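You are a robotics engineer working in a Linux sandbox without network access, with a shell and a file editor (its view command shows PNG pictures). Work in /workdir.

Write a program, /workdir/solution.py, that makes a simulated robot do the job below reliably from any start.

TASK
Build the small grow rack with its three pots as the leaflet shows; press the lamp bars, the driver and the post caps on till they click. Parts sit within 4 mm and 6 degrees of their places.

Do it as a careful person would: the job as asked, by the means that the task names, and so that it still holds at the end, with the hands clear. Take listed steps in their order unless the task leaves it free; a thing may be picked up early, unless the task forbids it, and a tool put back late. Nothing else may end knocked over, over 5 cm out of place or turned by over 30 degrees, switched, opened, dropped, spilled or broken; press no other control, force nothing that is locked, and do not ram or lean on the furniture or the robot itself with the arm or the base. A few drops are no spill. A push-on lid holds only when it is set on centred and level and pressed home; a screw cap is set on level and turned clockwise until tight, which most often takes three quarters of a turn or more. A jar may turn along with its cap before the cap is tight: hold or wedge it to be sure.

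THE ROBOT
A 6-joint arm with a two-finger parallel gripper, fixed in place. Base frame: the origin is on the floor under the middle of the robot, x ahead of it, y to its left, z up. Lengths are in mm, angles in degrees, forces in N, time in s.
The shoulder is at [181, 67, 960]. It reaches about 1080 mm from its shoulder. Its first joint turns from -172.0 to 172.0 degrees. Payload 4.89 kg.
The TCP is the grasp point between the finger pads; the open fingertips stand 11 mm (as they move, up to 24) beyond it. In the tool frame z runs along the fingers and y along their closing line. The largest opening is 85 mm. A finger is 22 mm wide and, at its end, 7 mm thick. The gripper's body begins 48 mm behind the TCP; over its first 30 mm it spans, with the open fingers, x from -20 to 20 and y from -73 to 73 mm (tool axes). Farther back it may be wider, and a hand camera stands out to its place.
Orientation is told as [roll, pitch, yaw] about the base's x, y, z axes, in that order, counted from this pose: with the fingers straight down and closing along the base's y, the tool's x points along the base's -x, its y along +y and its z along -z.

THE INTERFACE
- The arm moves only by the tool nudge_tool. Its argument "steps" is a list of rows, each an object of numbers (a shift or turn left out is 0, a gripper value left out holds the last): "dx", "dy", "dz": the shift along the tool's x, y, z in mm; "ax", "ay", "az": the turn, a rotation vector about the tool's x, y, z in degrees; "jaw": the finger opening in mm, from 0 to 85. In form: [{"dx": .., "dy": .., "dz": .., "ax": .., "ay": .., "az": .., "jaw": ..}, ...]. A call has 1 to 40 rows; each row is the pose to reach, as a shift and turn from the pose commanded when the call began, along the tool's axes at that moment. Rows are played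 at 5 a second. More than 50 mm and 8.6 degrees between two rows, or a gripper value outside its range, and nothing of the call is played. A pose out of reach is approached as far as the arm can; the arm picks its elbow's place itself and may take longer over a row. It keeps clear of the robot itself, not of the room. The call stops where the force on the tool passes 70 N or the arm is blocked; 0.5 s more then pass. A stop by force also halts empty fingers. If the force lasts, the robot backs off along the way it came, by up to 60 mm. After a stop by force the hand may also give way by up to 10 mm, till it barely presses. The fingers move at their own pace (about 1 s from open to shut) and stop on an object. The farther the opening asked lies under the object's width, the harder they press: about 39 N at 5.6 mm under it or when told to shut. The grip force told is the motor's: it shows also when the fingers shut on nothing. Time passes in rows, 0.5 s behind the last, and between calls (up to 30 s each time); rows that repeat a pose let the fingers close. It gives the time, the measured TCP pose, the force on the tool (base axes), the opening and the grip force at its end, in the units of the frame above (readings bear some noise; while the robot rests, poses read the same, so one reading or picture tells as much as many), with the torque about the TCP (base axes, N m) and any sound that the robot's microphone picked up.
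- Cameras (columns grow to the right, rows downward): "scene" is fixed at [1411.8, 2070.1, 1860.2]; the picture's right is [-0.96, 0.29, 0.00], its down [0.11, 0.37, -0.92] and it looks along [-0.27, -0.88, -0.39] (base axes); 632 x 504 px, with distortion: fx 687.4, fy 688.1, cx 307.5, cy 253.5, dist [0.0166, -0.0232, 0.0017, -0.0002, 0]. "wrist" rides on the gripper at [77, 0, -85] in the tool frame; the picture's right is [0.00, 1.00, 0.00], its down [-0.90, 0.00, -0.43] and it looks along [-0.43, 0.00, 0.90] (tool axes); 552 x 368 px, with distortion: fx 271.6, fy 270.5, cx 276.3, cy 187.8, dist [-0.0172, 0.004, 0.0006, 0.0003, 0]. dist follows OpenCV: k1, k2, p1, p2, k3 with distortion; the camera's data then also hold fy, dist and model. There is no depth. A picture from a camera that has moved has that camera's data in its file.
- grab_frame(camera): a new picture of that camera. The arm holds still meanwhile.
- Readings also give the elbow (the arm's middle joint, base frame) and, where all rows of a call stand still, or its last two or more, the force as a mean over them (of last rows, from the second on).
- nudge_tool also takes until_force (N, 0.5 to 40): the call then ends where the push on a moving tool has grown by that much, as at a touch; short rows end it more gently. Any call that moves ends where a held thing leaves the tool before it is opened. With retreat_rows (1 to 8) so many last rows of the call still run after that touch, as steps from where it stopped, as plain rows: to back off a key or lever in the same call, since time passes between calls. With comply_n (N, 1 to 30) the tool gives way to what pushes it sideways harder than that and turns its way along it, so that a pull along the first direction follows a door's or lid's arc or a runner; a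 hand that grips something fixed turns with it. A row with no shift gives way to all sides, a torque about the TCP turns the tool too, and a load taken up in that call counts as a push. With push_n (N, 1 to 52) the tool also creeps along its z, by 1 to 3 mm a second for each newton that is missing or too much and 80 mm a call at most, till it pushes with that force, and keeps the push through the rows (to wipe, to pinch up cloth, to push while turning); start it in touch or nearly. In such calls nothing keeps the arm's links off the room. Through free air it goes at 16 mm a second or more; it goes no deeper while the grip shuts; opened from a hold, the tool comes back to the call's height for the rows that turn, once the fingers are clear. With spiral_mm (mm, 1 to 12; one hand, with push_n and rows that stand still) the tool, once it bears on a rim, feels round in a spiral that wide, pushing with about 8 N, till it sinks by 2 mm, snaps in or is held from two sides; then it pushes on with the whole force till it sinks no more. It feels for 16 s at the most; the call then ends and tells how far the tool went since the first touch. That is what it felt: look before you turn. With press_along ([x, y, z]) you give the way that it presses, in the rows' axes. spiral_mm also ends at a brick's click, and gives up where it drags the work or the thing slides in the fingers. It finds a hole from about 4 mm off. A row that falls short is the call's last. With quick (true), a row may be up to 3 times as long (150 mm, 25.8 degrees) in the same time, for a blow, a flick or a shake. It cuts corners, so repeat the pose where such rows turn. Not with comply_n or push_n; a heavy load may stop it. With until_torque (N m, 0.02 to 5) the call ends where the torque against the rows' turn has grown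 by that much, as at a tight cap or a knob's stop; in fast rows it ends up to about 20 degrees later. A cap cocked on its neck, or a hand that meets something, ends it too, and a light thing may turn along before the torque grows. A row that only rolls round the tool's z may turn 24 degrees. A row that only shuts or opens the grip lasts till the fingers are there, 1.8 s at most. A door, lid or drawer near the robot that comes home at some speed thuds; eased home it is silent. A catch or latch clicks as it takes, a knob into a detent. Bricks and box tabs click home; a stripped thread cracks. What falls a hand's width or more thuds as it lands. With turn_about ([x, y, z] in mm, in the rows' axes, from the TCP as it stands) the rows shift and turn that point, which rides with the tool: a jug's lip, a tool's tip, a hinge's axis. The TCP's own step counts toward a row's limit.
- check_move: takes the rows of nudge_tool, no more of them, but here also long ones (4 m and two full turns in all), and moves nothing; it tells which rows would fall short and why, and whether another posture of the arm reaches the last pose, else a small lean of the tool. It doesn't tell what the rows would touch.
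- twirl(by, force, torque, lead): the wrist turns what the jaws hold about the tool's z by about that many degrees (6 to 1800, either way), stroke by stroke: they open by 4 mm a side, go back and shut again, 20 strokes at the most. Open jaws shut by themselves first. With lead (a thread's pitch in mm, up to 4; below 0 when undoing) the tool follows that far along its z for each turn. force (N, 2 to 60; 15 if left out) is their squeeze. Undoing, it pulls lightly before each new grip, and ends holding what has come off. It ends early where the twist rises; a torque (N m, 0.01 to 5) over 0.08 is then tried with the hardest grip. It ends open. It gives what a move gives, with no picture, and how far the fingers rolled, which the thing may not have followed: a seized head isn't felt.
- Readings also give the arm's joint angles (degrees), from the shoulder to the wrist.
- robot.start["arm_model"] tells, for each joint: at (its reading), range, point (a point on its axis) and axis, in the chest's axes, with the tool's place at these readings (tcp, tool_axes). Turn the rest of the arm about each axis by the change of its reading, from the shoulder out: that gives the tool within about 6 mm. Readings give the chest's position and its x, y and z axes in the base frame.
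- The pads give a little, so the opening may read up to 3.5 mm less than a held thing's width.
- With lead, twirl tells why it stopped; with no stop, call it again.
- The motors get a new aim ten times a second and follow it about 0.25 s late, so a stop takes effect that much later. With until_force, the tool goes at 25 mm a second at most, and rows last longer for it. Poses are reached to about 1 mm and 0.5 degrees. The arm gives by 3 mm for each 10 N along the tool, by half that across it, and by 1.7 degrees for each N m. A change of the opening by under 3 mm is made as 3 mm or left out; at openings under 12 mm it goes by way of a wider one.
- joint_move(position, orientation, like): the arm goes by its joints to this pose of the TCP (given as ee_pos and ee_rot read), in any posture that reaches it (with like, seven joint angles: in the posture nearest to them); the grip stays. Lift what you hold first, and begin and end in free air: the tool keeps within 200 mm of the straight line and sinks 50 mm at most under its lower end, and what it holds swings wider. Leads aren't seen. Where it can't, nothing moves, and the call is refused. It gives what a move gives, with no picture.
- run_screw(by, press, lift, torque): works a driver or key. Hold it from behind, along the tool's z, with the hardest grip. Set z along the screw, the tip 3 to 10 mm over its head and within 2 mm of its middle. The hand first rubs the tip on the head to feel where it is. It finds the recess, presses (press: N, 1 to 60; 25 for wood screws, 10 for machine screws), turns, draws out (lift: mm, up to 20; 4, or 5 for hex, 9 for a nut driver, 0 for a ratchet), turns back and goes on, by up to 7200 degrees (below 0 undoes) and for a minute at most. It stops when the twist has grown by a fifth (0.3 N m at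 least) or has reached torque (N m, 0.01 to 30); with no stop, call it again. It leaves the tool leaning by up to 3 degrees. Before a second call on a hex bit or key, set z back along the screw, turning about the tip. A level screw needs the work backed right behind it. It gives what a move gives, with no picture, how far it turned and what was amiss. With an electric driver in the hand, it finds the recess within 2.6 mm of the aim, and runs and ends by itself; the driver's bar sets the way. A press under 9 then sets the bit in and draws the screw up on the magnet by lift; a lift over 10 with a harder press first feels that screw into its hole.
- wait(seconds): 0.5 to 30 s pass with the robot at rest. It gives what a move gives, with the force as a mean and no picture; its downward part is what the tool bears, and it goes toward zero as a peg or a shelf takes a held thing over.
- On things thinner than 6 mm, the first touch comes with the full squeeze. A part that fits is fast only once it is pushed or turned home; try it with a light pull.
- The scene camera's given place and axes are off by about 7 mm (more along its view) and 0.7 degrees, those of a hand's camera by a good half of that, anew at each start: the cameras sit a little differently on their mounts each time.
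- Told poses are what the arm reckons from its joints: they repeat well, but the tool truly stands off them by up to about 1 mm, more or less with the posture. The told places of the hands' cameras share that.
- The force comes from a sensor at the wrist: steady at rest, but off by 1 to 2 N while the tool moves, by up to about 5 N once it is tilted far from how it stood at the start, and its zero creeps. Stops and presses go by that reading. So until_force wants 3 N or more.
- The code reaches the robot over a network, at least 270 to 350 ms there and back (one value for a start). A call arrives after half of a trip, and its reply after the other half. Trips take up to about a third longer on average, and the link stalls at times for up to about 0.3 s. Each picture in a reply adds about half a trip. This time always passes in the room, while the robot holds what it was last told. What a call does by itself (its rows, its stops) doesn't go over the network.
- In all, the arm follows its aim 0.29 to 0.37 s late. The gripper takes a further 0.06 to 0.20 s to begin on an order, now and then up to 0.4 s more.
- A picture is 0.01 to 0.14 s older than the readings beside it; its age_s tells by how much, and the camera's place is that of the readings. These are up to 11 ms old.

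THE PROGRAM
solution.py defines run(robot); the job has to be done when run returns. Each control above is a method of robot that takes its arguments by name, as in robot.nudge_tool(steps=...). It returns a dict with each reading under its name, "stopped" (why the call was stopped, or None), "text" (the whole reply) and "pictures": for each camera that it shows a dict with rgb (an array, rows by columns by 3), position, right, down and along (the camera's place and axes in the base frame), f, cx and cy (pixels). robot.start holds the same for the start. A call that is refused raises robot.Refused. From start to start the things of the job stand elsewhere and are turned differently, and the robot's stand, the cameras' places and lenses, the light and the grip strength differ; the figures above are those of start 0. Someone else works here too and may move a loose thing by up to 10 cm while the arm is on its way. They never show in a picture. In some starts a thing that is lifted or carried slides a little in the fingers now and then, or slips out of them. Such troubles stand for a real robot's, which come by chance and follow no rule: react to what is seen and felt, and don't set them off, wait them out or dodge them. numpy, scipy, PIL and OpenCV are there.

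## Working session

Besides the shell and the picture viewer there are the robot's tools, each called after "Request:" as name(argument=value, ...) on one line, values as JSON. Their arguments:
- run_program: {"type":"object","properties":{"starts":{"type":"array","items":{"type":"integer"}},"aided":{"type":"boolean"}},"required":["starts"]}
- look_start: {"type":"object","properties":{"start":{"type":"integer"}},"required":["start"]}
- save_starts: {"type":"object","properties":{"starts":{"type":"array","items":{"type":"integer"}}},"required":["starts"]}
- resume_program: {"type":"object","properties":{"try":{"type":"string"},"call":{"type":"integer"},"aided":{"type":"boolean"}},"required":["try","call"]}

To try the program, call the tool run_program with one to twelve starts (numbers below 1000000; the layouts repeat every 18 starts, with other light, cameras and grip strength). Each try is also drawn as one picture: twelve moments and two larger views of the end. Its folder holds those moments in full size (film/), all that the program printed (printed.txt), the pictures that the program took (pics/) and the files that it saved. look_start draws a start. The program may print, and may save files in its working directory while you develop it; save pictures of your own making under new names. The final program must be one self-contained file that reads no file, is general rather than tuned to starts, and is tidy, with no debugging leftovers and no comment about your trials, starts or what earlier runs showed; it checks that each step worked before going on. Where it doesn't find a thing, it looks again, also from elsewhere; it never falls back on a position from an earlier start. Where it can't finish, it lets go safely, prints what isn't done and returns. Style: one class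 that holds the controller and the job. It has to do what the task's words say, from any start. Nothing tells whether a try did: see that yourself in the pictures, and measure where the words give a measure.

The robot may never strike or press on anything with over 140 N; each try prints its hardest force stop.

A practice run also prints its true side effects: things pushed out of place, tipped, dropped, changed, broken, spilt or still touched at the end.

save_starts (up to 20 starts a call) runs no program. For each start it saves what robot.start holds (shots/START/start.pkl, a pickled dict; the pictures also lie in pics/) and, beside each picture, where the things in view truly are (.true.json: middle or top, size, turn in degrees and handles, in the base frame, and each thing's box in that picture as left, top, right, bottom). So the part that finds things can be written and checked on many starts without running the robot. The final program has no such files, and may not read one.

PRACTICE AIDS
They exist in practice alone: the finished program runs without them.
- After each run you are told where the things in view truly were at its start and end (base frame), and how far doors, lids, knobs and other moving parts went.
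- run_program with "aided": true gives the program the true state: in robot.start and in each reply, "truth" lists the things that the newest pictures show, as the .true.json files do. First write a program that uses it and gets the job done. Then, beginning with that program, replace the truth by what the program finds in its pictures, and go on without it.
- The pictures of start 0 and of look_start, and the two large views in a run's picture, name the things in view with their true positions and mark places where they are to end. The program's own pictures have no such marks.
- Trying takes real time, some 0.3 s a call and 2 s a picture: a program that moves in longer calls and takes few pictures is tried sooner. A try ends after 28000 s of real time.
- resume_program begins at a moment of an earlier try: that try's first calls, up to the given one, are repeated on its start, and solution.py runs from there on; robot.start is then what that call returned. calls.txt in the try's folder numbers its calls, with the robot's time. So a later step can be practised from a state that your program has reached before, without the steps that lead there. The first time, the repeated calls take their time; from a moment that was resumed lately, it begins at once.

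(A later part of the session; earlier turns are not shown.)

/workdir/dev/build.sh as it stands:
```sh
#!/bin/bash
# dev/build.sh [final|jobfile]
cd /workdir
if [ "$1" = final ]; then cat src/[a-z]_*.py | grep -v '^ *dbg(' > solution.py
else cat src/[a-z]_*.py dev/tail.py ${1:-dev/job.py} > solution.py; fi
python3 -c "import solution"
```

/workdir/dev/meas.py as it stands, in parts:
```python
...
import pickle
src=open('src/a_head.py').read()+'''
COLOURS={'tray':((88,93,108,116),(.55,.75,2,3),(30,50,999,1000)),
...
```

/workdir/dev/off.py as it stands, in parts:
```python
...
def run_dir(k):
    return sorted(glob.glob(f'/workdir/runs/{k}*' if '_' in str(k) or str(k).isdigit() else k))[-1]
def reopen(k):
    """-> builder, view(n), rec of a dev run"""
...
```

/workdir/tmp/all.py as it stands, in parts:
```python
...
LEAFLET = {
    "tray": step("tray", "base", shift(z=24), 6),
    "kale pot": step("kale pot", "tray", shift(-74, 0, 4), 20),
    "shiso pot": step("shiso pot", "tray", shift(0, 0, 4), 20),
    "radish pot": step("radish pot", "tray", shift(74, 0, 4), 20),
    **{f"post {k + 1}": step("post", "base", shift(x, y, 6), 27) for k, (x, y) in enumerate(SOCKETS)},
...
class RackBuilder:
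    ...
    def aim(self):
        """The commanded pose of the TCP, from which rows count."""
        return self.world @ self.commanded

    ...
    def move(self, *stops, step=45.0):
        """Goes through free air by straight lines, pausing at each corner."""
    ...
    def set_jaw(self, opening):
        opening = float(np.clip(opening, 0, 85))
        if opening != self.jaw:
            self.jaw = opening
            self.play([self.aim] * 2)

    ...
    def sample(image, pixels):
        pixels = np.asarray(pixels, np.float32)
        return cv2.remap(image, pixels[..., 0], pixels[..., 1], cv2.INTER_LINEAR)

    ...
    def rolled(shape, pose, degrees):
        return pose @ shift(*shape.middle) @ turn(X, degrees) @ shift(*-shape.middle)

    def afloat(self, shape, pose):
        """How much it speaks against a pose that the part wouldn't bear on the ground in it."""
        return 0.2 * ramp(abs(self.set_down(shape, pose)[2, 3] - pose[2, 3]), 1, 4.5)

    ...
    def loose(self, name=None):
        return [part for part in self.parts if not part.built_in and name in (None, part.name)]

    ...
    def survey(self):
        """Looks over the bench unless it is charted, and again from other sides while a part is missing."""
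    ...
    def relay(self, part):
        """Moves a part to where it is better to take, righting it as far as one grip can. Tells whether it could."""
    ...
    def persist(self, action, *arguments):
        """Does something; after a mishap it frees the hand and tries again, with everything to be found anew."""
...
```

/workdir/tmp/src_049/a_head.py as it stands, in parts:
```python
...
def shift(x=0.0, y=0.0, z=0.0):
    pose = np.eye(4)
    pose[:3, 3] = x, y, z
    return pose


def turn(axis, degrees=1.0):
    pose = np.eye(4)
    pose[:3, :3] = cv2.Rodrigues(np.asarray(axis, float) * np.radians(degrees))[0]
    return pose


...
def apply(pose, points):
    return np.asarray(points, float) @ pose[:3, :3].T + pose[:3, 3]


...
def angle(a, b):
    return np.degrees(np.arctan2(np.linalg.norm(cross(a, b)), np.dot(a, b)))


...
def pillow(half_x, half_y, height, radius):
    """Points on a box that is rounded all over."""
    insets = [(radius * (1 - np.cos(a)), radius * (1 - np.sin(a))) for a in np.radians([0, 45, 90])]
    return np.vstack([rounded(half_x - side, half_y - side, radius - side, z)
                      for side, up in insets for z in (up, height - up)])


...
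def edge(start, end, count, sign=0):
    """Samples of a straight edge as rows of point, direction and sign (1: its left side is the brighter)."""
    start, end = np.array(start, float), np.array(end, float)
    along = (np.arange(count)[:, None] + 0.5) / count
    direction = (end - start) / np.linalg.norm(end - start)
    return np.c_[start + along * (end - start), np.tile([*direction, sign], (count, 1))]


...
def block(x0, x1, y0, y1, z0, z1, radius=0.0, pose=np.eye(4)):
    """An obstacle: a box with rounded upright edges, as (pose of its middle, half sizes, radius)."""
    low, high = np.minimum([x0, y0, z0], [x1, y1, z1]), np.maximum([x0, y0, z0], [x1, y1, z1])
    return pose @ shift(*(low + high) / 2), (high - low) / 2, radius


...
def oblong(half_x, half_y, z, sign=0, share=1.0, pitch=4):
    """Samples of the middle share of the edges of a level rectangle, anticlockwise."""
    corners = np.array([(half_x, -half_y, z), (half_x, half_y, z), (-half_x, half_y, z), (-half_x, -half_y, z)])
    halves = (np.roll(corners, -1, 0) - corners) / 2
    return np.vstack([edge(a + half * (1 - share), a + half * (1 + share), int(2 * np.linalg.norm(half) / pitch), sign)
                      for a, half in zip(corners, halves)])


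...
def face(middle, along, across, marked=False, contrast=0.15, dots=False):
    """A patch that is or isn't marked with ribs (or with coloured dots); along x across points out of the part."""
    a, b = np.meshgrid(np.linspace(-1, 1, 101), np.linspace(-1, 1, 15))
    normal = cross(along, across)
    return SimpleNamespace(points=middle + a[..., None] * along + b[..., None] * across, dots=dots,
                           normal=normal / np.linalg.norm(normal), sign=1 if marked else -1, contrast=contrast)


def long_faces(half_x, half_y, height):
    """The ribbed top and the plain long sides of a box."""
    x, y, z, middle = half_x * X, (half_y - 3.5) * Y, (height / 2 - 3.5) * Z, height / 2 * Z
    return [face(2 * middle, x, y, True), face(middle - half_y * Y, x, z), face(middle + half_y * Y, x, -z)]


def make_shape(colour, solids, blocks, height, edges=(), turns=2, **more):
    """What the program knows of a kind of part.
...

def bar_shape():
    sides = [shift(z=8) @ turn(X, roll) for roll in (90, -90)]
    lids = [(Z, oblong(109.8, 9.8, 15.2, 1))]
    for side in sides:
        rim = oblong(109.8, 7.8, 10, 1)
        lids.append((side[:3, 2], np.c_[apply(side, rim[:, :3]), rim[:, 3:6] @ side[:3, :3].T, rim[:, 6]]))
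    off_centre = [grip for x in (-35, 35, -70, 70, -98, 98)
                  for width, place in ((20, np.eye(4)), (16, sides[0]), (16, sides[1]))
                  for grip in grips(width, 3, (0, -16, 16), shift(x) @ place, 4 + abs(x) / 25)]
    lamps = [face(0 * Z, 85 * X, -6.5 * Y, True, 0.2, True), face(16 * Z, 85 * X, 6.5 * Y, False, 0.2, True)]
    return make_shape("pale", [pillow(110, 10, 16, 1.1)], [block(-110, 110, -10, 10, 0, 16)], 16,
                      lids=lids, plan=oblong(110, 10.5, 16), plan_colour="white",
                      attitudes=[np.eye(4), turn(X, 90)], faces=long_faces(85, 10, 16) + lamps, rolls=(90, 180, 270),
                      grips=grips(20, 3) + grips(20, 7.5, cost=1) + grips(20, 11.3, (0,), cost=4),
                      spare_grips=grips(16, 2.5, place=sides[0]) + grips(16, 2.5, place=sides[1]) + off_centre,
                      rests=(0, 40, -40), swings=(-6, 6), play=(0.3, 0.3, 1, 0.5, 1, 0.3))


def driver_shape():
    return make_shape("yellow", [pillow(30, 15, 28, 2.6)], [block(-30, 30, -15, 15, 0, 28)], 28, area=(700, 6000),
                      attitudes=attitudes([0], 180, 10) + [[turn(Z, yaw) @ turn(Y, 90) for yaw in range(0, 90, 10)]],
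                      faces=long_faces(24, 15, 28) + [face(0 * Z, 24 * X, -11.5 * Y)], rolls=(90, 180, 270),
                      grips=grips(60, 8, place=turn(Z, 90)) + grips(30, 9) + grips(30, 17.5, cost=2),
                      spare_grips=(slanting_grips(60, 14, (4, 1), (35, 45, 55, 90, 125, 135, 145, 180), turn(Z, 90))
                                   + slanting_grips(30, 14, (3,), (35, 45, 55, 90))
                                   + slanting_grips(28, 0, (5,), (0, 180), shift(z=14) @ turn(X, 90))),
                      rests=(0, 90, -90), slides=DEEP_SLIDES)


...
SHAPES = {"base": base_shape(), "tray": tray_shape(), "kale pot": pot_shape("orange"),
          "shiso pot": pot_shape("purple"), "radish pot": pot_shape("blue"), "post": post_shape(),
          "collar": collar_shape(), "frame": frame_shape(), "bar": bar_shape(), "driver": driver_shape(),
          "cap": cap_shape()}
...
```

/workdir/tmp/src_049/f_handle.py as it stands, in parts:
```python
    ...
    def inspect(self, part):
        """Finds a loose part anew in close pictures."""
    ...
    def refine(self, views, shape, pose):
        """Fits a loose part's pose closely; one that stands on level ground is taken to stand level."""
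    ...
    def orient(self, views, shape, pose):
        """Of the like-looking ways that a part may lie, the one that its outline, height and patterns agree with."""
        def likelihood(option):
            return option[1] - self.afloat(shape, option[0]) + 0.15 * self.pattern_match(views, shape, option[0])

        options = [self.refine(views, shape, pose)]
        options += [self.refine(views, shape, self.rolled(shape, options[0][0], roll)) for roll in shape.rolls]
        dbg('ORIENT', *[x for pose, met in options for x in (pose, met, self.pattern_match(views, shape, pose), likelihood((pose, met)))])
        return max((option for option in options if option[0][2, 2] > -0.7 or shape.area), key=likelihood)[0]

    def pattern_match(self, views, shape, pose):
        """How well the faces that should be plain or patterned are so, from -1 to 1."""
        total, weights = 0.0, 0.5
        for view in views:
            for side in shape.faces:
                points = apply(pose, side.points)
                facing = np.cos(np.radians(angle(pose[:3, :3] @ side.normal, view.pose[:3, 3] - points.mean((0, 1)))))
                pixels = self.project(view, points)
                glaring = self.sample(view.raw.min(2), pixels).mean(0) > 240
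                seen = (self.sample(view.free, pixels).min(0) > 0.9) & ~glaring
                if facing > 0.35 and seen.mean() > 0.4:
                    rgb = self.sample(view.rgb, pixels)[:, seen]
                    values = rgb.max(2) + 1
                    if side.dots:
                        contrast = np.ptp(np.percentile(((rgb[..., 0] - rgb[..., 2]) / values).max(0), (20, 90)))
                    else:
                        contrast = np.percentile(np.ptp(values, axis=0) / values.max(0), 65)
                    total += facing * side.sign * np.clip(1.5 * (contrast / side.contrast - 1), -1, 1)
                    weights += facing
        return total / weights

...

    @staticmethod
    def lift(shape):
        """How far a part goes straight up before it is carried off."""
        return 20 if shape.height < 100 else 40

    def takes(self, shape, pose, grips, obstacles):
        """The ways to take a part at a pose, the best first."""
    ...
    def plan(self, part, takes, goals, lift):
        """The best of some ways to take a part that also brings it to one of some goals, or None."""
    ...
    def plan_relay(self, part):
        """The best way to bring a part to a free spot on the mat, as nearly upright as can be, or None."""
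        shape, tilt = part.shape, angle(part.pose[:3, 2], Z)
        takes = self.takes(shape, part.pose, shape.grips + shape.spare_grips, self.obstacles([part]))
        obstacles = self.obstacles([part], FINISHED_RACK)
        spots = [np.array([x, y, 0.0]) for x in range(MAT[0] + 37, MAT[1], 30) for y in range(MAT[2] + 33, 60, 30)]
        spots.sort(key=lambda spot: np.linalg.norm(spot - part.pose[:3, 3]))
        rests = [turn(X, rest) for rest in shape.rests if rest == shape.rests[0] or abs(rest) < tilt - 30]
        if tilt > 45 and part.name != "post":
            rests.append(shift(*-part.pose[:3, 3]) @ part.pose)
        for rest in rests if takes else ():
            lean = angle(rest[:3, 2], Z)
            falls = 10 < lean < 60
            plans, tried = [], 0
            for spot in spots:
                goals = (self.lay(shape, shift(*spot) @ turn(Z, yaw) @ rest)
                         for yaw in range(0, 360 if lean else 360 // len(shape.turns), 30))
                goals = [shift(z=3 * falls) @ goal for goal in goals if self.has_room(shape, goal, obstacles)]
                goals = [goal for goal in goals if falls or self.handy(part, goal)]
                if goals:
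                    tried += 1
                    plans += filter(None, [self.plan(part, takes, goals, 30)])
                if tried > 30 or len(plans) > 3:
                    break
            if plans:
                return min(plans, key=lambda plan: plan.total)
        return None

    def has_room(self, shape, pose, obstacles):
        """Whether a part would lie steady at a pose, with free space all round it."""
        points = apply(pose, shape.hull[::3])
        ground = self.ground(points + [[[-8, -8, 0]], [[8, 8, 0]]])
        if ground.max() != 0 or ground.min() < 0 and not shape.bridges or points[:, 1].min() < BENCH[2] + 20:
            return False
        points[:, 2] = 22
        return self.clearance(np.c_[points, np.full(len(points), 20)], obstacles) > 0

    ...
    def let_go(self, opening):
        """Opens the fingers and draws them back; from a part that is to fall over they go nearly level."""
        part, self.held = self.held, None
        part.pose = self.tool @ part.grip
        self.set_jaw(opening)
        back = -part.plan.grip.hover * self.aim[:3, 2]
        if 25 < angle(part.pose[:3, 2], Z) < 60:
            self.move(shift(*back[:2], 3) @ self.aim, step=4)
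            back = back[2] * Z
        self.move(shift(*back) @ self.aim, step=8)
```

View /workdir/tmp/fb.png

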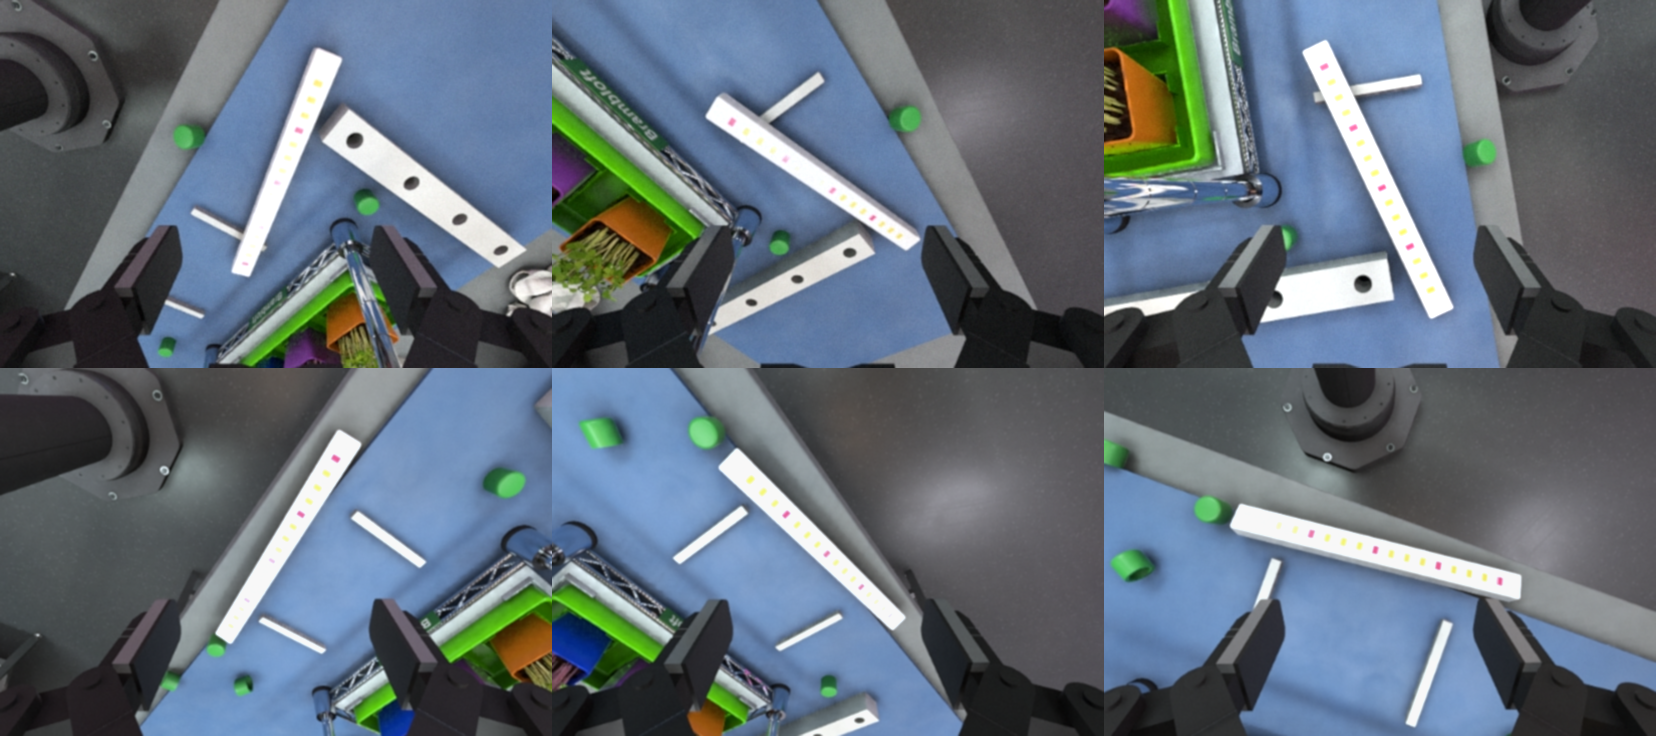

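```bash
cd /workdir && cp -r src tmp/src_052 && python3 - <<'E'
import re
p='src/a_head.py'; s=open(p).read()
a=s.index('def bar_shape():'); b=s.index('def driver_shape():')
s=s[:a]+'''def bar_shape():
    lids, spare_grips = [], []
    for roll, width, rim_height, low in ((0, 20, 7.2, -5), (90, 16, 10, 2.5), (-90, 16, 10, 2.5), (180, 20, 7.2, 1)):
        side, rim = shift(z=8) @ turn(X, roll), oblong(109.8, width / 2 - 0.2, rim_height, 1)
        lids.append((side[:3, 2], np.c_[apply(side, rim[:, :3]), rim[:, 3:6] @ side[:3, :3].T, rim[:, 6]]))
        spare_grips += grips(width, low, place=side) if roll else []
        for x in (-35, 35, -70, 70, -98, 98):
            spare_grips += grips(width, low, (0, -16, 16), shift(x) @ side, 4 + abs(x) / 25)
    lamps = [face(0 * Z, 85 * X, -6.5 * Y, True, 0.2, True), face(16 * Z, 85 * X, 6.5 * Y, False, 0.2, True)]
    return make_shape("pale", [pillow(110, 10, 16, 1.1)], [block(-110, 110, -10, 10, 0, 16)], 16,
                      lids=lids, plan=oblong(110, 10.5, 16), plan_colour="white",
                      attitudes=[np.eye(4), turn(X, 90)], faces=long_faces(85, 10, 16) + lamps, rolls=(90, 180, 270),
                      grips=grips(20, 3) + grips(20, 7.5, cost=1) + grips(20, 11.3, (0,), cost=4),
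                      spare_grips=spare_grips, rests=(0, 40, -40, 138, -138),
                      swings=(-6, 6), play=(0.3, 0.3, 1, 0.5, 1, 0.3))


'''+s[b:]
open(p,'w').write(s)
p='src/f_handle.py'; s=open(p).read()
s=s.replace('''            return option[1] - self.afloat(shape, option[0]) + 0.15 * self.pattern_match(views, shape, option[0])
''','''            fitted, met = option
            upset = 0 if fitted[2, 2] > -0.7 or shape.area else 1 if shape is SHAPES["post"] else 0.04
            return met - self.afloat(shape, fitted) + 0.15 * self.pattern_match(views, shape, fitted) - upset
''')
s=s.replace('''        return max((option for option in options if option[0][2, 2] > -0.7 or shape.area), key=likelihood)[0]''','''        return max(options, key=likelihood)[0]''')
a=s.index('                glaring = self.sample'); b=s.index('        return total / weights')
s=s[:a]+'''                seen = self.sample(view.free, pixels).min(0) > 0.9
                dull = seen & (self.sample(view.raw.min(2), pixels).mean(0) < 240)
                if facing > 0.35 and (seen if side.dots else dull).mean() > 0.4:
                    rgb = self.sample(view.rgb, pixels)[:, seen if side.dots else dull]
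                    values = rgb.max(2) + 1
                    if side.dots:
                        contrast = np.ptp(np.percentile(((rgb[..., 0] - rgb[..., 2]) / values).max(0), (20, 90)))
                    else:
                        contrast = np.percentile(np.ptp(values, axis=0) / values.max(0), 65)
                    if dull.mean() > 0.4 or contrast > side.contrast:
                        total += facing * side.sign * np.clip(1.5 * (contrast / side.contrast - 1), -1, 1)
                        weights += facing
'''+s[b:]
s=s.replace('''        """How well the faces that should be plain or patterned are so, from -1 to 1."""''','''        """How well the faces that should be plain or patterned are so, from -1 to 1. Glare may hide a pattern."""''')
s=s.replace("abs(rest) < tilt - 30]","abs(rest) < tilt - 15]")
s=s.replace('''            lean = angle(rest[:3, 2], Z)
            falls = 10 < lean < 60
''','''            lean, falls = angle(rest[:3, 2], Z), self.topples(rest)
''')
s=s.replace('''    def has_room(self''','''    @staticmethod
    def topples(pose):
        """Whether a part at a pose stands on an edge."""
        return 25 < angle(pose[:3, 2], Z) % 90 < 60

    def has_room(self''')
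s=s.replace('''        """Opens the fingers and draws them back; from a part that is to fall over they go nearly level."""''','''        """Opens the fingers and draws them back; from a part on its edge they go level, which tips it over."""''')
s=s.replace('''        if 25 < angle(part.pose[:3, 2], Z) < 60:
            self.move(shift(*back[:2], 3) @ self.aim, step=4)''','''        if self.topples(part.pose):
            self.move(shift(*1.4 * back[:2], 1.5) @ self.aim, step=4)''')
open(p,'w').write(s)
E
cat > tmp/fb2.py <<'E'
exec(open('dev/off.py').read())
import os
def insp(k):
    out=[];cur=[]
    for l in open(run_dir(k)+'/log.txt').read().splitlines():
        m=re.match(r'  #(\d+) pic',l)
        if m: cur.append(int(m[1]))
        elif l.startswith('INSPECT bar'):
            m=re.search(r'\[(\S+) (\S+) (\S+)\|(\S+) (\S+) (\S+)\]',l); v=[float(x) for x in m.groups()]
            P=shift(*v[:3]); P[:3,:3]=Rotation.from_euler('xyz',v[3:],degrees=True).as_matrix()
            out.append((cur,P)); cur=[]
        elif l.startswith(('TROUBLE','CHECK','DOWN','PUT','INSPECT','parts','=====')): cur=[]
    return out
S=SHAPES['bar']
for k in sys.argv[1:]:
    b,view,R=reopen(k)
    for ns,P in insp(k)[:6]:
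        vs=[view(n) for n in ns]
        b.parts=[p for p in b.parts if not(p.name=='bar' and np.linalg.norm(p.pose[:3,3]-P[:3,3])<30)]
        o=[b.refine(vs,S,P)]; o+=[b.refine(vs,S,b.rolled(S,o[0][0],r)) for r in S.rolls]
        print(k,ns[0],'z%.0f'%P[2,3],'roll%.0f'%angle(P[:3,2],Z),' | '.join('%.2f %+.2f =%.2f'%(m,b.pattern_match(vs,S,p),m-b.afloat(S,p)+.15*b.pattern_match(vs,S,p)) for p,m in o),'->%.0f'%angle(b.orient(vs,S,P)[:3,2],Z))
E
export OMP_NUM_THREADS=1 OPENBLAS_NUM_THREADS=1; python3 tmp/fb2.py 052_start118 052_start122 052_start128 051_start112
```

```text
052_start118 380 z7 roll0 0.97 +0.10 =0.98 | 0.63 +0.77 =0.54 | 0.97 -0.85 =0.84 | 0.63 +0.77 =0.54 ->0
052_start118 402 z4 roll2 0.98 +0.19 =1.01 | 0.65 +0.61 =0.60 | 0.98 -0.79 =0.86 | 0.65 +0.36 =0.56 ->2
052_start118 433 z4 roll2 0.94 -0.75 =0.83 | 0.72 +0.90 =0.66 | 0.94 +0.55 =1.02 | 0.72 +0.39 =0.58 ->178
052_start118 492 z164 roll0 0.77 -0.76 =0.45 | 0.39 +0.85 =0.31 | 0.77 +0.56 =0.65 | 0.39 +0.85 =0.31 ->179
052_start118 551 z164 roll0 0.79 -0.74 =0.48 | 0.44 +0.85 =0.36 | 0.79 +0.53 =0.67 | 0.44 +0.85 =0.36 ->180
052_start118 610 z164 roll0 0.77 -0.75 =0.46 | 0.47 +0.84 =0.39 | 0.77 +0.53 =0.65 | 0.47 +0.84 =0.39 ->180
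052_start122 383 z7 roll0 0.97 +0.13 =0.99 | 0.61 +0.57 =0.49 | 0.97 -0.67 =0.87 | 0.61 +0.57 =0.49 ->0
052_start122 405 z7 roll0 0.96 +0.11 =0.97 | 0.60 +0.53 =0.48 | 0.96 -0.69 =0.85 | 0.60 +0.53 =0.48 ->0
052_start122 436 z-0 roll17 0.86 -0.64 =0.76 | 0.52 +0.67 =0.62 | 0.86 +0.54 =0.93 | 0.52 +0.67 =0.62 ->163
052_start122 495 z164 roll0 0.78 -0.61 =0.49 | 0.40 +0.84 =0.33 | 0.78 +0.45 =0.65 | 0.40 +0.84 =0.33 ->180
052_start122 554 z164 roll0 0.78 -0.65 =0.48 | 0.41 +0.84 =0.34 | 0.78 +0.49 =0.65 | 0.41 +0.84 =0.34 ->180
052_start122 613 z164 roll0 0.79 -0.70 =0.48 | 0.47 +0.85 =0.40 | 0.79 +0.47 =0.66 | 0.47 +0.85 =0.40 ->180
052_start128 388 z7 roll0 0.98 +0.00 =0.98 | 0.63 +0.48 =0.50 | 0.98 +0.00 =0.98 | 0.63 +0.48 =0.50 ->0
052_start128 411 z1 roll91 0.67 +0.79 =0.78 | 0.50 -0.64 =0.41 | 0.67 -0.29 =0.62 | 0.50 -0.64 =0.41 ->91
052_start128 436 z0 roll0 1.00 +0.40 =1.05 | 0.77 +0.43 =0.64 | 1.00 -0.79 =0.88 | 0.77 -0.20 =0.55 ->0
051_start112 376 z7 roll0 0.97 +0.00 =0.97 | 0.60 +0.00 =0.40 | 0.97 +0.00 =0.97 | 0.60 +0.00 =0.40 ->0
051_start112 400 z7 roll0 0.96 +0.38 =1.01 | 0.67 +0.60 =0.56 | 0.96 -0.63 =0.86 | 0.67 -0.32 =0.43 ->0
```

```bash
cd /workdir && ls dev; grep -l -i resume dev/* ; sed -n '428,433p' runs/052_start118/calls.txt | cut -c1-150; grep -n -E '^  #(43[0-6]|49[0-5]) ' runs/052_start118/log.txt | cut -c1-120;  grep -n -E '^  #(43[3-6]|49[3-6]) ' runs/052_start122/log.txt | cut -c1-120; cat src/d_setup.py | sed -n '1,60p'
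```

```text
ba.py
base.py
build.sh
crop.py
det.py
ed.py
fits.py
geo.py
job.py
job_bars.py
job_body.py
job_drop.py
job_drop2.py
job_faults.py
job_mess.py
job_post.py
job_post1.py
job_posts.py
job_prof.py
lay.py
lg.sh
m1.py
m2.py
meas.py
mess.py
off.py
plan.py
replay.py
res.py
show.py
stats.py
surv_all.py
surv_show.py
tail.py
truth.py
dev/res.py
428 1047.0 s nudge_tool
429 1047.3 s grab_frame
430 1050.6 s nudge_tool
431 1051.0 s grab_frame
432 1060.3 s nudge_tool
433 1060.7 s grab_frame
612:  #430 t1050.6 n11  [-133.8 -63.9 285.9|0.2 -4.3 160.0] w 84.7 g 0.0 F [-0.3 -0.1  0.8]
613:  #431 pic
619:  #432 t1060.3 n19  [-174.2 -174.8 140.7|0.1 -4.4 35.3] w 84.7 g 0.1 F [-0.1 -0.4 -0.1]
620:  #433 pic
621:  #434 t1065.2 n17  [-115.0 -174.1 140.8|0.0 -4.2 145.0] w 84.7 g 0.0 F [-0.5  0.4  0.3]
622:  #435 pic
623:  #436 t1069.6 n14  [-177.2 -148.5 108.6|0.1 25.6 170.3] w 84.7 g 0.1 F [-1.1 -0.8 -1. ]
704:  #490 pic
710:  #491 t1227.6 n19  [-30.4 -53.9 300.6|-0.1 -4.4 34.9] w 85.0 g 0.1 F [0.2 0.1 0.9]
711:  #492 pic
712:  #493 t1232.6 n17  [28.9 -54.0 301.3|0.2 -4.6 144.9] w 85.0 g 0.1 F [ 0.2 -0.6  0.5]
713:  #494 pic
714:  #495 t1237.4 n16  [13.2 -3.7 268.8|-0.2 25.4 64.8] w 85.0 g 0.1 F [-1.  -1.1  0.1]
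608:  #433 t1071.1 n12  [-133.4 -63.9 285.8|0.0 -4.5 160.0] w 85.2 g 0.0 F [-0.1 -0.8 -0.1]
609:  #434 pic
615:  #435 t1083.6 n19  [-31.7 -252.4 136.5|-0.2 -4.5 34.9] w 85.2 g 0.1 F [ 0.3 -0.6  0.5]
616:  #436 pic
700:  #493 pic
706:  #494 t1248.5 n19  [-30.2 -55.3 300.9|0.1 -4.5 35.1] w 85.2 g 0.1 F [ 0.1 -0.1  0.3]
707:  #495 pic
708:  #496 t1253.4 n17  [29.1 -54.5 300.8|0.2 -4.7 144.8] w 85.2 g 0.1 F [ 0.1 -0.1  0.3]
    # ---------------------------------------------------------------- finding the rack, calibrating the camera

    def view_pose(self, target, distance, azimuth, slant):
        """The tool's pose from which the camera looks at a point, heading azimuth and slant off straight down."""
        own_slant = angle(self.mount[:3, 2], Z)
        pose = turn(Z, azimuth) @ turn(Y, own_slant - slant) @ DOWN
        return shift(*(target - apply(pose @ self.mount, distance * Z))) @ pose

    def look_at(self, target, distance, azimuth, slant):
        """A list of one picture of a point, as nearly as asked as the arm and the room allow, or an empty list."""
        obstacles, balls = self.obstacles(), np.vstack([hand_balls(self.reading["width"]), hand_balls(85)])
        options = [(abs(a) * (slant + 4) / 1000 + abs(s) / 10 + abs(d) / 40, distance + d, azimuth + a, slant + s)
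                   for a in range(-180, 180, 15) for s in (0, -10, 10, 20, 30) for d in (0, 30, 60, 100, 150, -70)]
        poses = (self.view_pose(np.array(target, float), *option) for _, *option in sorted(options) if option[0] > 140)
        poses = (pose for pose in poses if self.posture(pose) is not None and self.room(pose, balls, obstacles) >= 20
                 and self.in_sight(target, (pose @ self.mount)[:3, 3]))
        for pose in islice(poses, 8):
            route = self.find_route(pose)
            if route is not None:
                self.move(*route)
                self.set_jaw(85)
                return [self.snap()]
        return []

    def look(self, looks):
        """Pictures for some looks, each of point, distance, heading and slant."""
        views = [view for look in looks for view in self.look_at(*look)]
        if not views:
            raise self.Failed("no place to look from")
        return views

    def in_sight(self, target, eye):
        """Whether nothing stands between the camera and the surroundings of a point."""
        points = target + box(-6, 6, -6, 6, 0, 0)[::2] + 20 * (eye - target) / np.linalg.norm(eye - target)
        near = [part for part in self.parts if np.linalg.norm(apply(part.pose, part.shape.middle) - target) < 25]
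        return not self.hidden(points, eye, self.obstacles(near, [])).any()

    def balance_colours(self, views):
        """Scales the colours so that the mat has its usual one."""
        pixels = np.concatenate([view.raw[view.free > 0] for view in views])
        hue, saturation, value = cv2.cvtColor(np.maximum(pixels[None], 0), cv2.COLOR_RGB2HSV)[0].T
        on_mat = (abs(hue - 215) < 17) & (abs(saturation - 0.4) < 0.2) & (value > 75)
        if on_mat.sum() > 2000:
            self.gain = MAT_COLOUR / np.median(pixels[on_mat], 0)
        for view in views:
            self.develop(view)

    def from_above(self, view, image, area, z, cell):
        """An image of a view laid onto the level plane at z, rows along y, and where that is valid."""
        x, y = np.meshgrid(np.arange(area[0], area[1], cell), np.arange(area[2], area[3], cell))
        pixels = self.project(view, np.dstack([x, y, np.full_like(x, z, float)]))
        return self.sample(image, pixels), self.sample(view.free, pixels) > 0.9

    def spot_base(self, views):
        """The rough pose of the base shelf: a white oblong of its size with the mat round it."""
        area, cell = (-1100, 1100, -1100, 1100), 4
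        white, mat = (np.max([np.multiply(*self.from_above(view, self.colour(view, name), area,
                                                           USUAL_MAT_HEIGHT + 24, cell)) for view in views], 0)
                      for name in ("white", "mat"))
        white = cv2.morphologyEx((white > 0.5).astype(np.uint8), cv2.MORPH_OPEN,
```

```bash
cd /workdir && cat dev/res.py; cat dev/lg.sh
```

```text
# dev/res.py RUN PIC jobfile : builds solution.py for resume_program with the builder's state at picture PIC (resume at a nudge call)
import sys,pickle,base64,glob,subprocess
d=sorted(glob.glob(f'/workdir/runs/{sys.argv[1]}*'))[-1]; R=pickle.load(open(d+'/rec.pkl','rb'))
S=dict(view=R['views'][int(sys.argv[2])],mount=R['mount'],links=vars(R['links']),background=R['background'])
def plain(x):
    import numpy as np
    if isinstance(x,np.ndarray): return 'np.array('+repr(x.tolist())+')'
    if isinstance(x,dict): return '{'+','.join(repr(k)+':'+plain(v) for k,v in x.items())+'}'
    if isinstance(x,(list,tuple)): return ('[%s]' if isinstance(x,list) else '(%s,)')%','.join(map(plain,x))
    if isinstance(x,(np.floating,np.integer)): return repr(float(x))
    return repr(x)
open('/workdir/tmp/job_res.py','w').write('STATE='+plain(S)+'''
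def _init(self, robot):
    self.robot = robot; self.reading = robot.start; self.world = np.eye(4)
    S = STATE; op, W, err, gain, parts, held = S['view']
    pic = dict(position=[0,0,0], right=[1,0,0], down=[0,1,0], along=[0,0,1])
    self.measure_arm = lambda *a: SimpleNamespace(**S['links'])
    robot.start = dict(robot.start, pictures=dict(wrist=pic), arm_model=None); robot.start['chest position'] = None
    _old_init(self, robot)
    self.world, self.mount_error, self.gain, self.mount, self.background = W, err, gain, S['mount'], S['background']
    self.finger_margin = 7; self.uncharted = []; self.parts = []
    self.jaw = 0.0 if robot.start['gripper_force'] > 10 else robot.start['width']
    for n, p, c in parts: self.add_part(n, p, c)
    self.base = self.parts[0]; self.done = {'base': self.base}
    for label, st in LEAFLET.items():
        if st.carrier in self.done:
            c = self.done[st.carrier].pose; g = (c if c[0, 0] > 0 else c @ turn(Z, 180)) @ st.place
            for p in self.parts:
                if p.built_in and p.name == st.name and np.linalg.norm(p.pose[:3, 3] - g[:3, 3]) < 12: self.done[label] = p
    self.calibrate = lambda: None
_old_init = RackBuilder.__init__; RackBuilder.__init__ = _init
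'''+open(sys.argv[3]).read())
subprocess.run(['/workdir/dev/build.sh','tmp/job_res.py'])
#!/bin/bash
# dev/lg.sh RUN [pattern]
grep -E "^(${2:-=====|GRIP|DOWN|SPIRAL|PRESS|CHECK|TROUBLE|TOP|BASE})|sound" /workdir/runs/$1*/log.txt | cut -c1-${3:-150}
```

```bash
cd /workdir && cat > dev/job_bar1.py <<'E'
def job(b, rec):
    """one bar step"""
    b.persist(b.build_in, LEAFLET['bar 2']); print('bar in', b.clicked)
E
python3 dev/res.py 052_start118 433 dev/job_bar1.py
```

```text
(no output)
```

Request:
resume_program(try="052_start118", call=432)

```text
start 118: the program ran to its end; ended at 1785 s after 237 calls; force stops 0; side effects: none; picture: runs/053_start118/film.png
truly, at the start (base frame, mm): drip tray middle [447.0, -611.0, 758.0], turned 0.0 degrees; kale pot middle [587.0, -537.0, 780.0], turned -138.0 degrees; shiso pot middle [460.0, -410.0, 780.0], turned -135.0 degrees; radish pot middle [524.0, -452.0, 780.0], turned -150.0 degrees; chrome post middle [817.0, -60.0, 835.0], turned -135.0 degrees; tapered collar middle [457.0, -304.0, 758.0], turned -144.0 degrees; chrome post middle [863.0, -106.0, 835.0], turned -135.0 degrees; tapered collar middle [525.0, -366.0, 758.0], turned -135.0 degrees; chrome post middle [909.0, -152.0, 835.0], turned -135.0 degrees; tapered collar middle [361.0, -429.0, 758.0], turned 158.0 degrees; chrome post middle [955.0, -198.0, 835.0], turned -135.0 degrees; tapered collar middle [587.0, -412.0, 758.0], turned -47.0 degrees; lamp frame middle [1029.0, -1.0, 760.0], turned -153.0 degrees; lamp bar middle [665.0, -212.0, 763.0], turned -135.0 degrees; lamp bar middle [725.0, -71.0, 760.0], turned 52.0 degrees; clip-on driver middle [665.0, -515.0, 762.0], turned -41.0 degrees
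truly, at the end (base frame, mm): drip tray middle [757.0, -304.0, 782.0], turned 45.0 degrees; kale pot middle [808.0, -252.0, 808.0], turned -135.0 degrees; shiso pot middle [757.0, -303.0, 808.0], turned 136.0 degrees; radish pot middle [705.0, -356.0, 808.0], turned 135.0 degrees; chrome post middle [808.0, -165.0, 841.0], turned -135.0 degrees; chrome post middle [617.0, -356.0, 841.0], turned -135.0 degrees; chrome post middle [896.0, -253.0, 841.0], turned -135.0 degrees; tapered collar middle [809.0, -165.0, 901.0], turned 162.0 degrees; lamp frame middle [758.0, -305.0, 906.0], turned -135.0 degrees; lamp bar middle [783.0, -330.0, 920.0], turned -135.0 degrees; lamp bar middle [732.0, -279.0, 920.0], turned 45.0 degrees; clip-on driver middle [665.0, -515.0, 762.0], turned -41.0 degrees; post cap middle [559.0, -325.0, 756.0], turned -135.0 degrees; post cap middle [829.0, -129.0, 756.0], turned -1.0 degrees; post cap middle [516.0, -283.0, 756.0], turned -135.0 degrees; post cap middle [685.0, -42.0, 752.0], turned -43.0 degrees
Trying again: the bar can't be taken.
bar in True
```

```bash
cd /workdir && grep -E '^(INSPECT|PLAN|PUT|TROUBLE|PRESS|=====)' runs/053_start118/log.txt | cut -c1-220; grep -A6 '^PUT' runs/053_start118/log.txt | cut -c1-150 | head -16
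```

```text
===== bar [-0.6 -35.3 164.0|0.0 0.0 -0.0]
INSPECT bar [-144.9 -153.9 20.2|-179.8 -2.1 15.7]
PLAN 5.64 [-0.0 -0.0 -16.9|0.0 0.0 180.0] [-144.9 -153.9 20.2|-179.8 -2.1 15.7] [-220.0 -195.4 21.6|-138.0 0.0 0.0] 36 26
PUT bar [-220.0 -195.4 21.6|-138.0 0.0 0.0] [-220.3 -195.0 20.6|-137.9 -0.0 0.0]
INSPECT bar [-220.2 -180.4 15.7|-179.4 0.1 0.0]
PLAN 8.62 [-0.0 -0.0 -16.9|0.0 0.0 180.0] [-220.2 -180.4 15.7|-179.4 0.1 0.0] [-220.0 -195.4 21.6|-138.0 0.0 0.0] 26 26
PUT bar [-220.0 -195.4 21.6|-138.0 0.0 0.0] [-220.5 -195.2 18.7|-138.1 0.1 -0.1]
INSPECT bar [-220.5 -182.6 16.0|-179.1 0.1 -0.1]
PLAN 7.19 [-0.0 -0.0 -16.9|0.0 0.0 180.0] [-220.5 -182.6 16.0|179.1 -0.1 179.9] [-220.0 -195.4 21.6|-138.0 0.0 0.0] 26 26
PUT bar [-220.0 -195.4 21.6|-138.0 0.0 0.0] [-220.1 -195.3 19.0|-138.1 0.0 0.1]
INSPECT bar [-219.9 -182.1 15.7|-179.0 0.0 0.1]
PLAN 7.29 [-0.0 -0.0 -16.9|0.0 0.0 180.0] [-219.9 -182.1 15.7|-179.0 0.0 0.1] [-220.0 -195.4 21.6|-138.0 0.0 0.0] 26 26
PUT bar [-220.0 -195.4 21.6|-138.0 0.0 0.0] [-220.2 -195.4 18.7|-137.9 0.1 0.1]
INSPECT bar [-220.2 -182.8 15.9|-179.1 0.0 0.1]
PLAN 7.15 [-0.0 -0.0 -16.9|0.0 0.0 180.0] [-220.2 -182.8 15.9|-179.1 0.0 0.1] [-220.0 -195.4 21.6|-138.0 0.0 0.0] 26 26
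PUT bar [-220.0 -195.4 21.6|-138.0 0.0 0.0] [-220.0 -194.9 18.7|-138.1 0.1 -0.0]
TROUBLE the bar can't be taken
===== bar [-0.6 -35.3 164.0|0.0 0.0 -0.0]
INSPECT bar [-220.1 -182.3 15.9|-179.2 0.1 -0.0]
PLAN 7.24 [-0.0 -0.0 -16.9|0.0 0.0 180.0] [-220.1 -182.3 15.9|179.2 -0.1 180.0] [-220.0 -195.4 21.6|-138.0 0.0 0.0] 26 26
PUT bar [-220.0 -195.4 21.6|-138.0 0.0 0.0] [-219.5 -195.3 18.7|-138.0 0.2 0.3]
INSPECT bar [-219.3 -182.1 15.8|-179.5 0.1 -0.0]
PLAN 7.27 [-0.0 -0.0 -16.9|0.0 0.0 180.0] [-219.3 -182.1 15.8|179.5 -0.1 180.0] [-220.0 -195.4 21.6|-138.0 0.0 0.0] 26 26
PUT bar [-220.0 -195.4 21.6|-138.0 0.0 0.0] [-220.3 -195.6 18.8|-138.1 0.1 0.1]
INSPECT bar [-220.0 -208.9 9.2|-88.1 0.0 0.1]
PLAN 6.9 [-0.0 -26.6 8.0|90.0 0.0 180.0] [-220.0 -208.9 9.2|-88.1 0.0 0.1] [-220.0 -195.1 9.4|-40.0 0.0 -0.0] 32 22
PUT bar [-220.0 -195.1 9.4|-40.0 0.0 -0.0] [-220.1 -195.3 6.8|-39.5 -0.3 -0.0]
INSPECT bar [-219.9 -199.5 -0.1|0.0 0.0 0.4]
PLAN 2.04 [-0.0 0.0 31.4|180.0 0.0 180.0] [-219.9 -199.5 -0.1|0.0 0.0 0.4] [-0.6 -35.3 164.0|-0.0 -0.0 180.0] 36 36
PRESS bar [-0.2 -1.0 0.8|-0.5 -0.1 -0.1] True
PUT bar [-220.0 -195.4 21.6|-138.0 0.0 0.0] [-220.3 -195.0 20.6|-137.9 -0.0 0.0]
  #23 t1131.5 n2  [-220.2 -207.5 33.5|42.3 0.1 -0.0] w 25.9 g 0.0 F [0.4 1.3 0.7]
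  #24 t1133.7 n6  [-220.3 -223.7 34.3|42.3 0.1 -0.0] w 25.9 g 0.1 F [1.1 2.2 0.9]
  #25 t1135.2 n3  [-220.5 -223.3 47.3|42.3 0.1 -0.0] w 25.9 g 0.1 F [0.3 1.4 0.7]
  #26 t1139.1 n14  [-249.5 -209.8 143.3|-0.1 -4.2 35.2] w 25.9 g 0.0 F [-0.  -0.  -0.4]
  #27 t1141.2 n2  [-249.6 -209.9 143.4|-0.1 -4.2 35.2] w 84.7 g 0.1 F [ 0.1  0.1 -0.2]
  #28 pic
--
PUT bar [-220.0 -195.4 21.6|-138.0 0.0 0.0] [-220.5 -195.2 18.7|-138.1 0.1 -0.1]
  #48 t1208.2 n2  [-220.7 -207.6 31.7|42.1 0.0 -0.0] w 25.9 g 0.0 F [0.9 1.5 0.5]
  #49 t1210.3 n6  [-220.8 -223.6 33.4|42.1 0.0 -0.0] w 25.9 g 0.0 F [0.6 1.2 0.3]
  #50 t1211.9 n3  [-220.8 -223.6 45.7|42.1 0.0 -0.0] w 25.9 g 0.1 F [1.2 1.5 0.4]
  #51 t1215.6 n13  [-249.4 -210.4 141.0|-0.2 -4.3 35.2] w 25.9 g 0.1 F [ 0.1 -0.4  0.6]
  #52 t1217.8 n2  [-249.5 -210.5 141.1|-0.1 -4.3 35.1] w 85.0 g 0.0 F [ 0.4 -0.4  0.4]
  #53 pic
--
```

```bash
cd /workdir && python3 - <<'E'
p='src/f_handle.py'; s=open(p).read()
a=s.index('        self.set_jaw(opening)\n        back =')
s=s[:a]+'''        back = -part.plan.grip.hover * self.aim[:3, 2]
        if self.topples(part.pose):
            self.set_jaw(part.width + 3)
            self.move(shift(*1.4 * back[:2], 2) @ self.aim, step=4)
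            back = back[2] * Z
        else:
            self.set_jaw(opening)
        self.move(shift(*back) @ self.aim, step=8)

'''
open(p,'w').write(s)
E
tail -c 300 tmp/src_052/f_handle.py | cat -A | tail -4
cat > dev/job_roll.py <<'E'
def job(b, rec):
    """roll a bar over and over"""
    if not b.parts[1:]: b.persist(b.calibrate); b.survey()
    a = b.loose('bar')[0]; out = []
    def one():
        b.survey()
        a = min(b.loose('bar'), key=lambda p: np.linalg.norm(p.pose[:3, 3] - last[0]))
        b.inspect(a); out.append(int(round(angle(a.pose[:3, 2], Z))))
        if a.pose[2, 2] > 0.7: a.pose = b.rolled(a.shape, a.pose, 180)
        if not b.relay(a): out.append('no plan')
        last[0] = a.pose[:3, 3]
    last = [a.pose[:3, 3]]
    for k in range(11): b.persist(one)
    print(out)
E
dev/build.sh dev/job_roll.py
```

```text
            self.move(shift(*back[:2], 3) @ self.aim, step=4)$
            back = back[2] * Z$
        self.move(shift(*back) @ self.aim, step=8)$
$
```

Request:
run_program(starts=[118,122])

```text
start 118: the program ran to its end; ended at 876 s after 323 calls; force stops 0; side effects: none; picture: runs/054_start118/film.png
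truly, at the start (base frame, mm): drip tray middle [447.0, -611.0, 758.0], turned 0.0 degrees; kale pot middle [587.0, -537.0, 780.0], turned -138.0 degrees; shiso pot middle [460.0, -410.0, 780.0], turned -135.0 degrees; radish pot middle [524.0, -452.0, 780.0], turned -150.0 degrees; chrome post middle [817.0, -60.0, 835.0], turned -135.0 degrees; tapered collar middle [457.0, -304.0, 758.0], turned -144.0 degrees; chrome post middle [863.0, -106.0, 835.0], turned -135.0 degrees; tapered collar middle [525.0, -366.0, 758.0], turned -135.0 degrees; chrome post middle [909.0, -152.0, 835.0], turned -135.0 degrees; tapered collar middle [361.0, -429.0, 758.0], turned 158.0 degrees; chrome post middle [955.0, -198.0, 835.0], turned -135.0 degrees; tapered collar middle [587.0, -412.0, 758.0], turned -47.0 degrees; lamp frame middle [1029.0, -1.0, 760.0], turned -153.0 degrees; lamp bar middle [665.0, -212.0, 763.0], turned -135.0 degrees; lamp bar middle [725.0, -71.0, 760.0], turned 52.0 degrees; clip-on driver middle [665.0, -515.0, 762.0], turned -41.0 degrees
truly, at the end (base frame, mm): drip tray middle [447.0, -611.0, 758.0], turned 0.0 degrees; kale pot middle [587.0, -537.0, 780.0], turned -138.0 degrees; shiso pot middle [460.0, -410.0, 780.0], turned -135.0 degrees; radish pot middle [524.0, -452.0, 780.0], turned -150.0 degrees; chrome post middle [816.0, -60.0, 835.0], turned -130.0 degrees; tapered collar middle [457.0, -304.0, 758.0], turned -144.0 degrees; chrome post middle [863.0, -106.0, 835.0], turned -135.0 degrees; chrome post middle [909.0, -152.0, 835.0], turned -135.0 degrees; tapered collar middle [361.0, -429.0, 758.0], turned 158.0 degrees; chrome post middle [955.0, -198.0, 835.0], turned -135.0 degrees; lamp frame middle [1029.0, -1.0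, 760.0], turned -153.0 degrees; lamp bar middle [665.0, -212.0, 763.0], turned -135.0 degrees; lamp bar middle [827.0, 22.0, 756.0], turned -135.0 degrees; clip-on driver middle [665.0, -515.0, 762.0], turned -41.0 degrees; post cap middle [829.0, -129.0, 756.0], turned -1.0 degrees; post cap middle [685.0, -42.0, 752.0], turned -43.0 degrees
Trying again: the bar has been moved.
[2, 89, 0, 89, 90, 0, 89, 0, 90, 0, 89, 0]

start 122: the program ran to its end; ended at 833 s after 317 calls; force stops 0; side effects: none; picture: runs/054_start122/film.png
truly, at the start (base frame, mm): drip tray middle [372.0, -638.0, 757.0], turned -114.0 degrees; kale pot middle [516.0, -537.0, 780.0], turned -138.0 degrees; shiso pot middle [378.0, -436.0, 780.0], turned 112.0 degrees; radish pot middle [472.0, -474.0, 780.0], turned -26.0 degrees; chrome post middle [746.0, -60.0, 835.0], turned -135.0 degrees; tapered collar middle [299.0, -384.0, 758.0], turned -15.0 degrees; chrome post middle [792.0, -106.0, 835.0], turned -135.0 degrees; tapered collar middle [454.0, -366.0, 758.0], turned -135.0 degrees; chrome post middle [838.0, -152.0, 835.0], turned -135.0 degrees; tapered collar middle [495.0, -396.0, 758.0], turned 58.0 degrees; chrome post middle [884.0, -198.0, 835.0], turned -135.0 degrees; lamp frame middle [928.0, 62.0, 760.0], turned 51.0 degrees; lamp bar middle [594.0, -212.0, 763.0], turned -135.0 degrees; lamp bar middle [572.0, -182.0, 763.0], turned -135.0 degrees; clip-on driver middle [587.0, -502.0, 762.0], turned -45.0 degrees; post cap middle [707.0, -106.0, 756.0], turned -135.0 degrees
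truly, at the end (base frame, mm): kale pot middle [516.0, -537.0, 780.0], turned -138.0 degrees; shiso pot middle [378.0, -436.0, 780.0], turned 112.0 degrees; radish pot middle [472.0, -474.0, 780.0], turned -26.0 degrees; chrome post middle [746.0, -60.0, 835.0], turned -135.0 degrees; tapered collar middle [299.0, -384.0, 758.0], turned -15.0 degrees; chrome post middle [792.0, -106.0, 835.0], turned -135.0 degrees; chrome post middle [838.0, -152.0, 835.0], turned -135.0 degrees; chrome post middle [884.0, -198.0, 835.0], turned -135.0 degrees; lamp frame middle [928.0, 62.0, 760.0], turned 51.0 degrees; lamp bar middle [764.0, 58.0, 758.0], turned -135.0 degrees; clip-on driver middle [587.0, -502.0, 762.0], turned -45.0 degrees; rack work board middle [647.0, -265.0, 756.0], turned -135.0 degrees; rack base middle [686.0, -304.0, 764.0], turned -135.0 degrees
Trying again: the bar isn't where it was seen.
[0, 88, 0, 90, 0, 89, 0, 90, 0, 89, 0]
```

```bash
cd /workdir && python3 dev/res.py 052_start122 436 dev/job_bar1.py
```

```text
(no output)
```

Request:
resume_program(try="052_start122", call=435)

```text
start 122: the program ran to its end; ended at 1341 s after 87 calls; force stops 0; side effects: none; picture: runs/055_start122/film.png
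truly, at the start (base frame, mm): drip tray middle [372.0, -638.0, 757.0], turned -114.0 degrees; kale pot middle [516.0, -537.0, 780.0], turned -138.0 degrees; shiso pot middle [378.0, -436.0, 780.0], turned 112.0 degrees; radish pot middle [472.0, -474.0, 780.0], turned -26.0 degrees; chrome post middle [746.0, -60.0, 835.0], turned -135.0 degrees; tapered collar middle [299.0, -384.0, 758.0], turned -15.0 degrees; chrome post middle [792.0, -106.0, 835.0], turned -135.0 degrees; tapered collar middle [454.0, -366.0, 758.0], turned -135.0 degrees; chrome post middle [838.0, -152.0, 835.0], turned -135.0 degrees; tapered collar middle [495.0, -396.0, 758.0], turned 58.0 degrees; chrome post middle [884.0, -198.0, 835.0], turned -135.0 degrees; lamp frame middle [928.0, 62.0, 760.0], turned 51.0 degrees; lamp bar middle [594.0, -212.0, 763.0], turned -135.0 degrees; lamp bar middle [572.0, -182.0, 763.0], turned -135.0 degrees; clip-on driver middle [587.0, -502.0, 762.0], turned -45.0 degrees; post cap middle [707.0, -106.0, 756.0], turned -135.0 degrees
truly, at the end (base frame, mm): drip tray middle [687.0, -304.0, 782.0], turned 45.0 degrees; kale pot middle [739.0, -251.0, 808.0], turned -135.0 degrees; shiso pot middle [687.0, -303.0, 808.0], turned -135.0 degrees; radish pot middle [635.0, -355.0, 808.0], turned 45.0 degrees; chrome post middle [738.0, -165.0, 841.0], turned -135.0 degrees; tapered collar middle [738.0, -165.0, 901.0], turned -15.0 degrees; chrome post middle [547.0, -356.0, 841.0], turned -135.0 degrees; chrome post middle [825.0, -253.0, 841.0], turned -135.0 degrees; lamp frame middle [687.0, -304.0, 906.0], turned -135.0 degrees; lamp bar middle [712.0, -330.0, 920.0], turned -135.0 degrees; lamp bar middle [661.0, -279.0, 920.0], turned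 45.0 degrees; clip-on driver middle [587.0, -502.0, 762.0], turned -45.0 degrees; post cap middle [441.0, -239.0, 756.0], turned 110.0 degrees; rack base middle [686.0, -304.0, 764.0], turned -135.0 degrees; rack work board middle [647.0, -265.0, 756.0], turned -135.0 degrees; grow rack leaflet middle [724.0, -648.0, 873.0], turned -133.0 degrees
Trying again: a call was refused (85.2 is not a number from 0 to 85).
bar in True
```

```bash
cd /workdir && grep -E '^(INSPECT|PLAN|PUT|TROUBLE|PRESS|=====)' runs/055_start122/log.txt | cut -c1-220; python3 dev/res.py 052_start118 492 dev/job_bar1.py
```

```text
===== bar [-0.4 -35.8 163.9|0.0 0.0 -0.2]
TROUBLE a call was refused (85.2 is not a number from 0 to 85)
===== bar [-0.4 -35.8 163.9|0.0 0.0 -0.2]
INSPECT bar [-2.5 -233.1 14.2|-162.8 -1.9 5.8]
PLAN 6.41 [-0.0 -0.0 -16.9|0.0 0.0 180.0] [-2.5 -233.1 14.2|-162.8 -1.9 5.8] [234.6 -97.3 21.6|-138.0 0.0 120.0] 36 26
PUT bar [234.6 -97.3 21.6|-138.0 0.0 120.0] [234.7 -97.0 18.7|-138.0 -0.2 119.8]
INSPECT bar [245.3 -89.8 9.3|-88.7 -0.0 120.0]
PLAN 6.11 [-0.0 -26.6 8.0|90.0 0.0 180.0] [245.3 -89.8 9.3|-88.7 -0.0 120.0] [265.1 -100.0 9.4|-40.0 0.0 90.0] 32 22
PUT bar [265.1 -100.0 9.4|-40.0 0.0 90.0] [265.2 -99.9 7.9|-40.1 0.6 89.9]
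INSPECT bar [269.2 -100.3 -0.2|0.0 -0.0 88.8]
PLAN 1.59 [-0.0 0.0 31.4|180.0 0.0 180.0] [269.2 -100.3 -0.2|0.0 -0.0 88.8] [-0.4 -35.8 163.9|-0.0 -0.0 179.8] 36 36
PRESS bar [-0.4 -1.1 0.8|-0.3 0.2 -0.0] True
```

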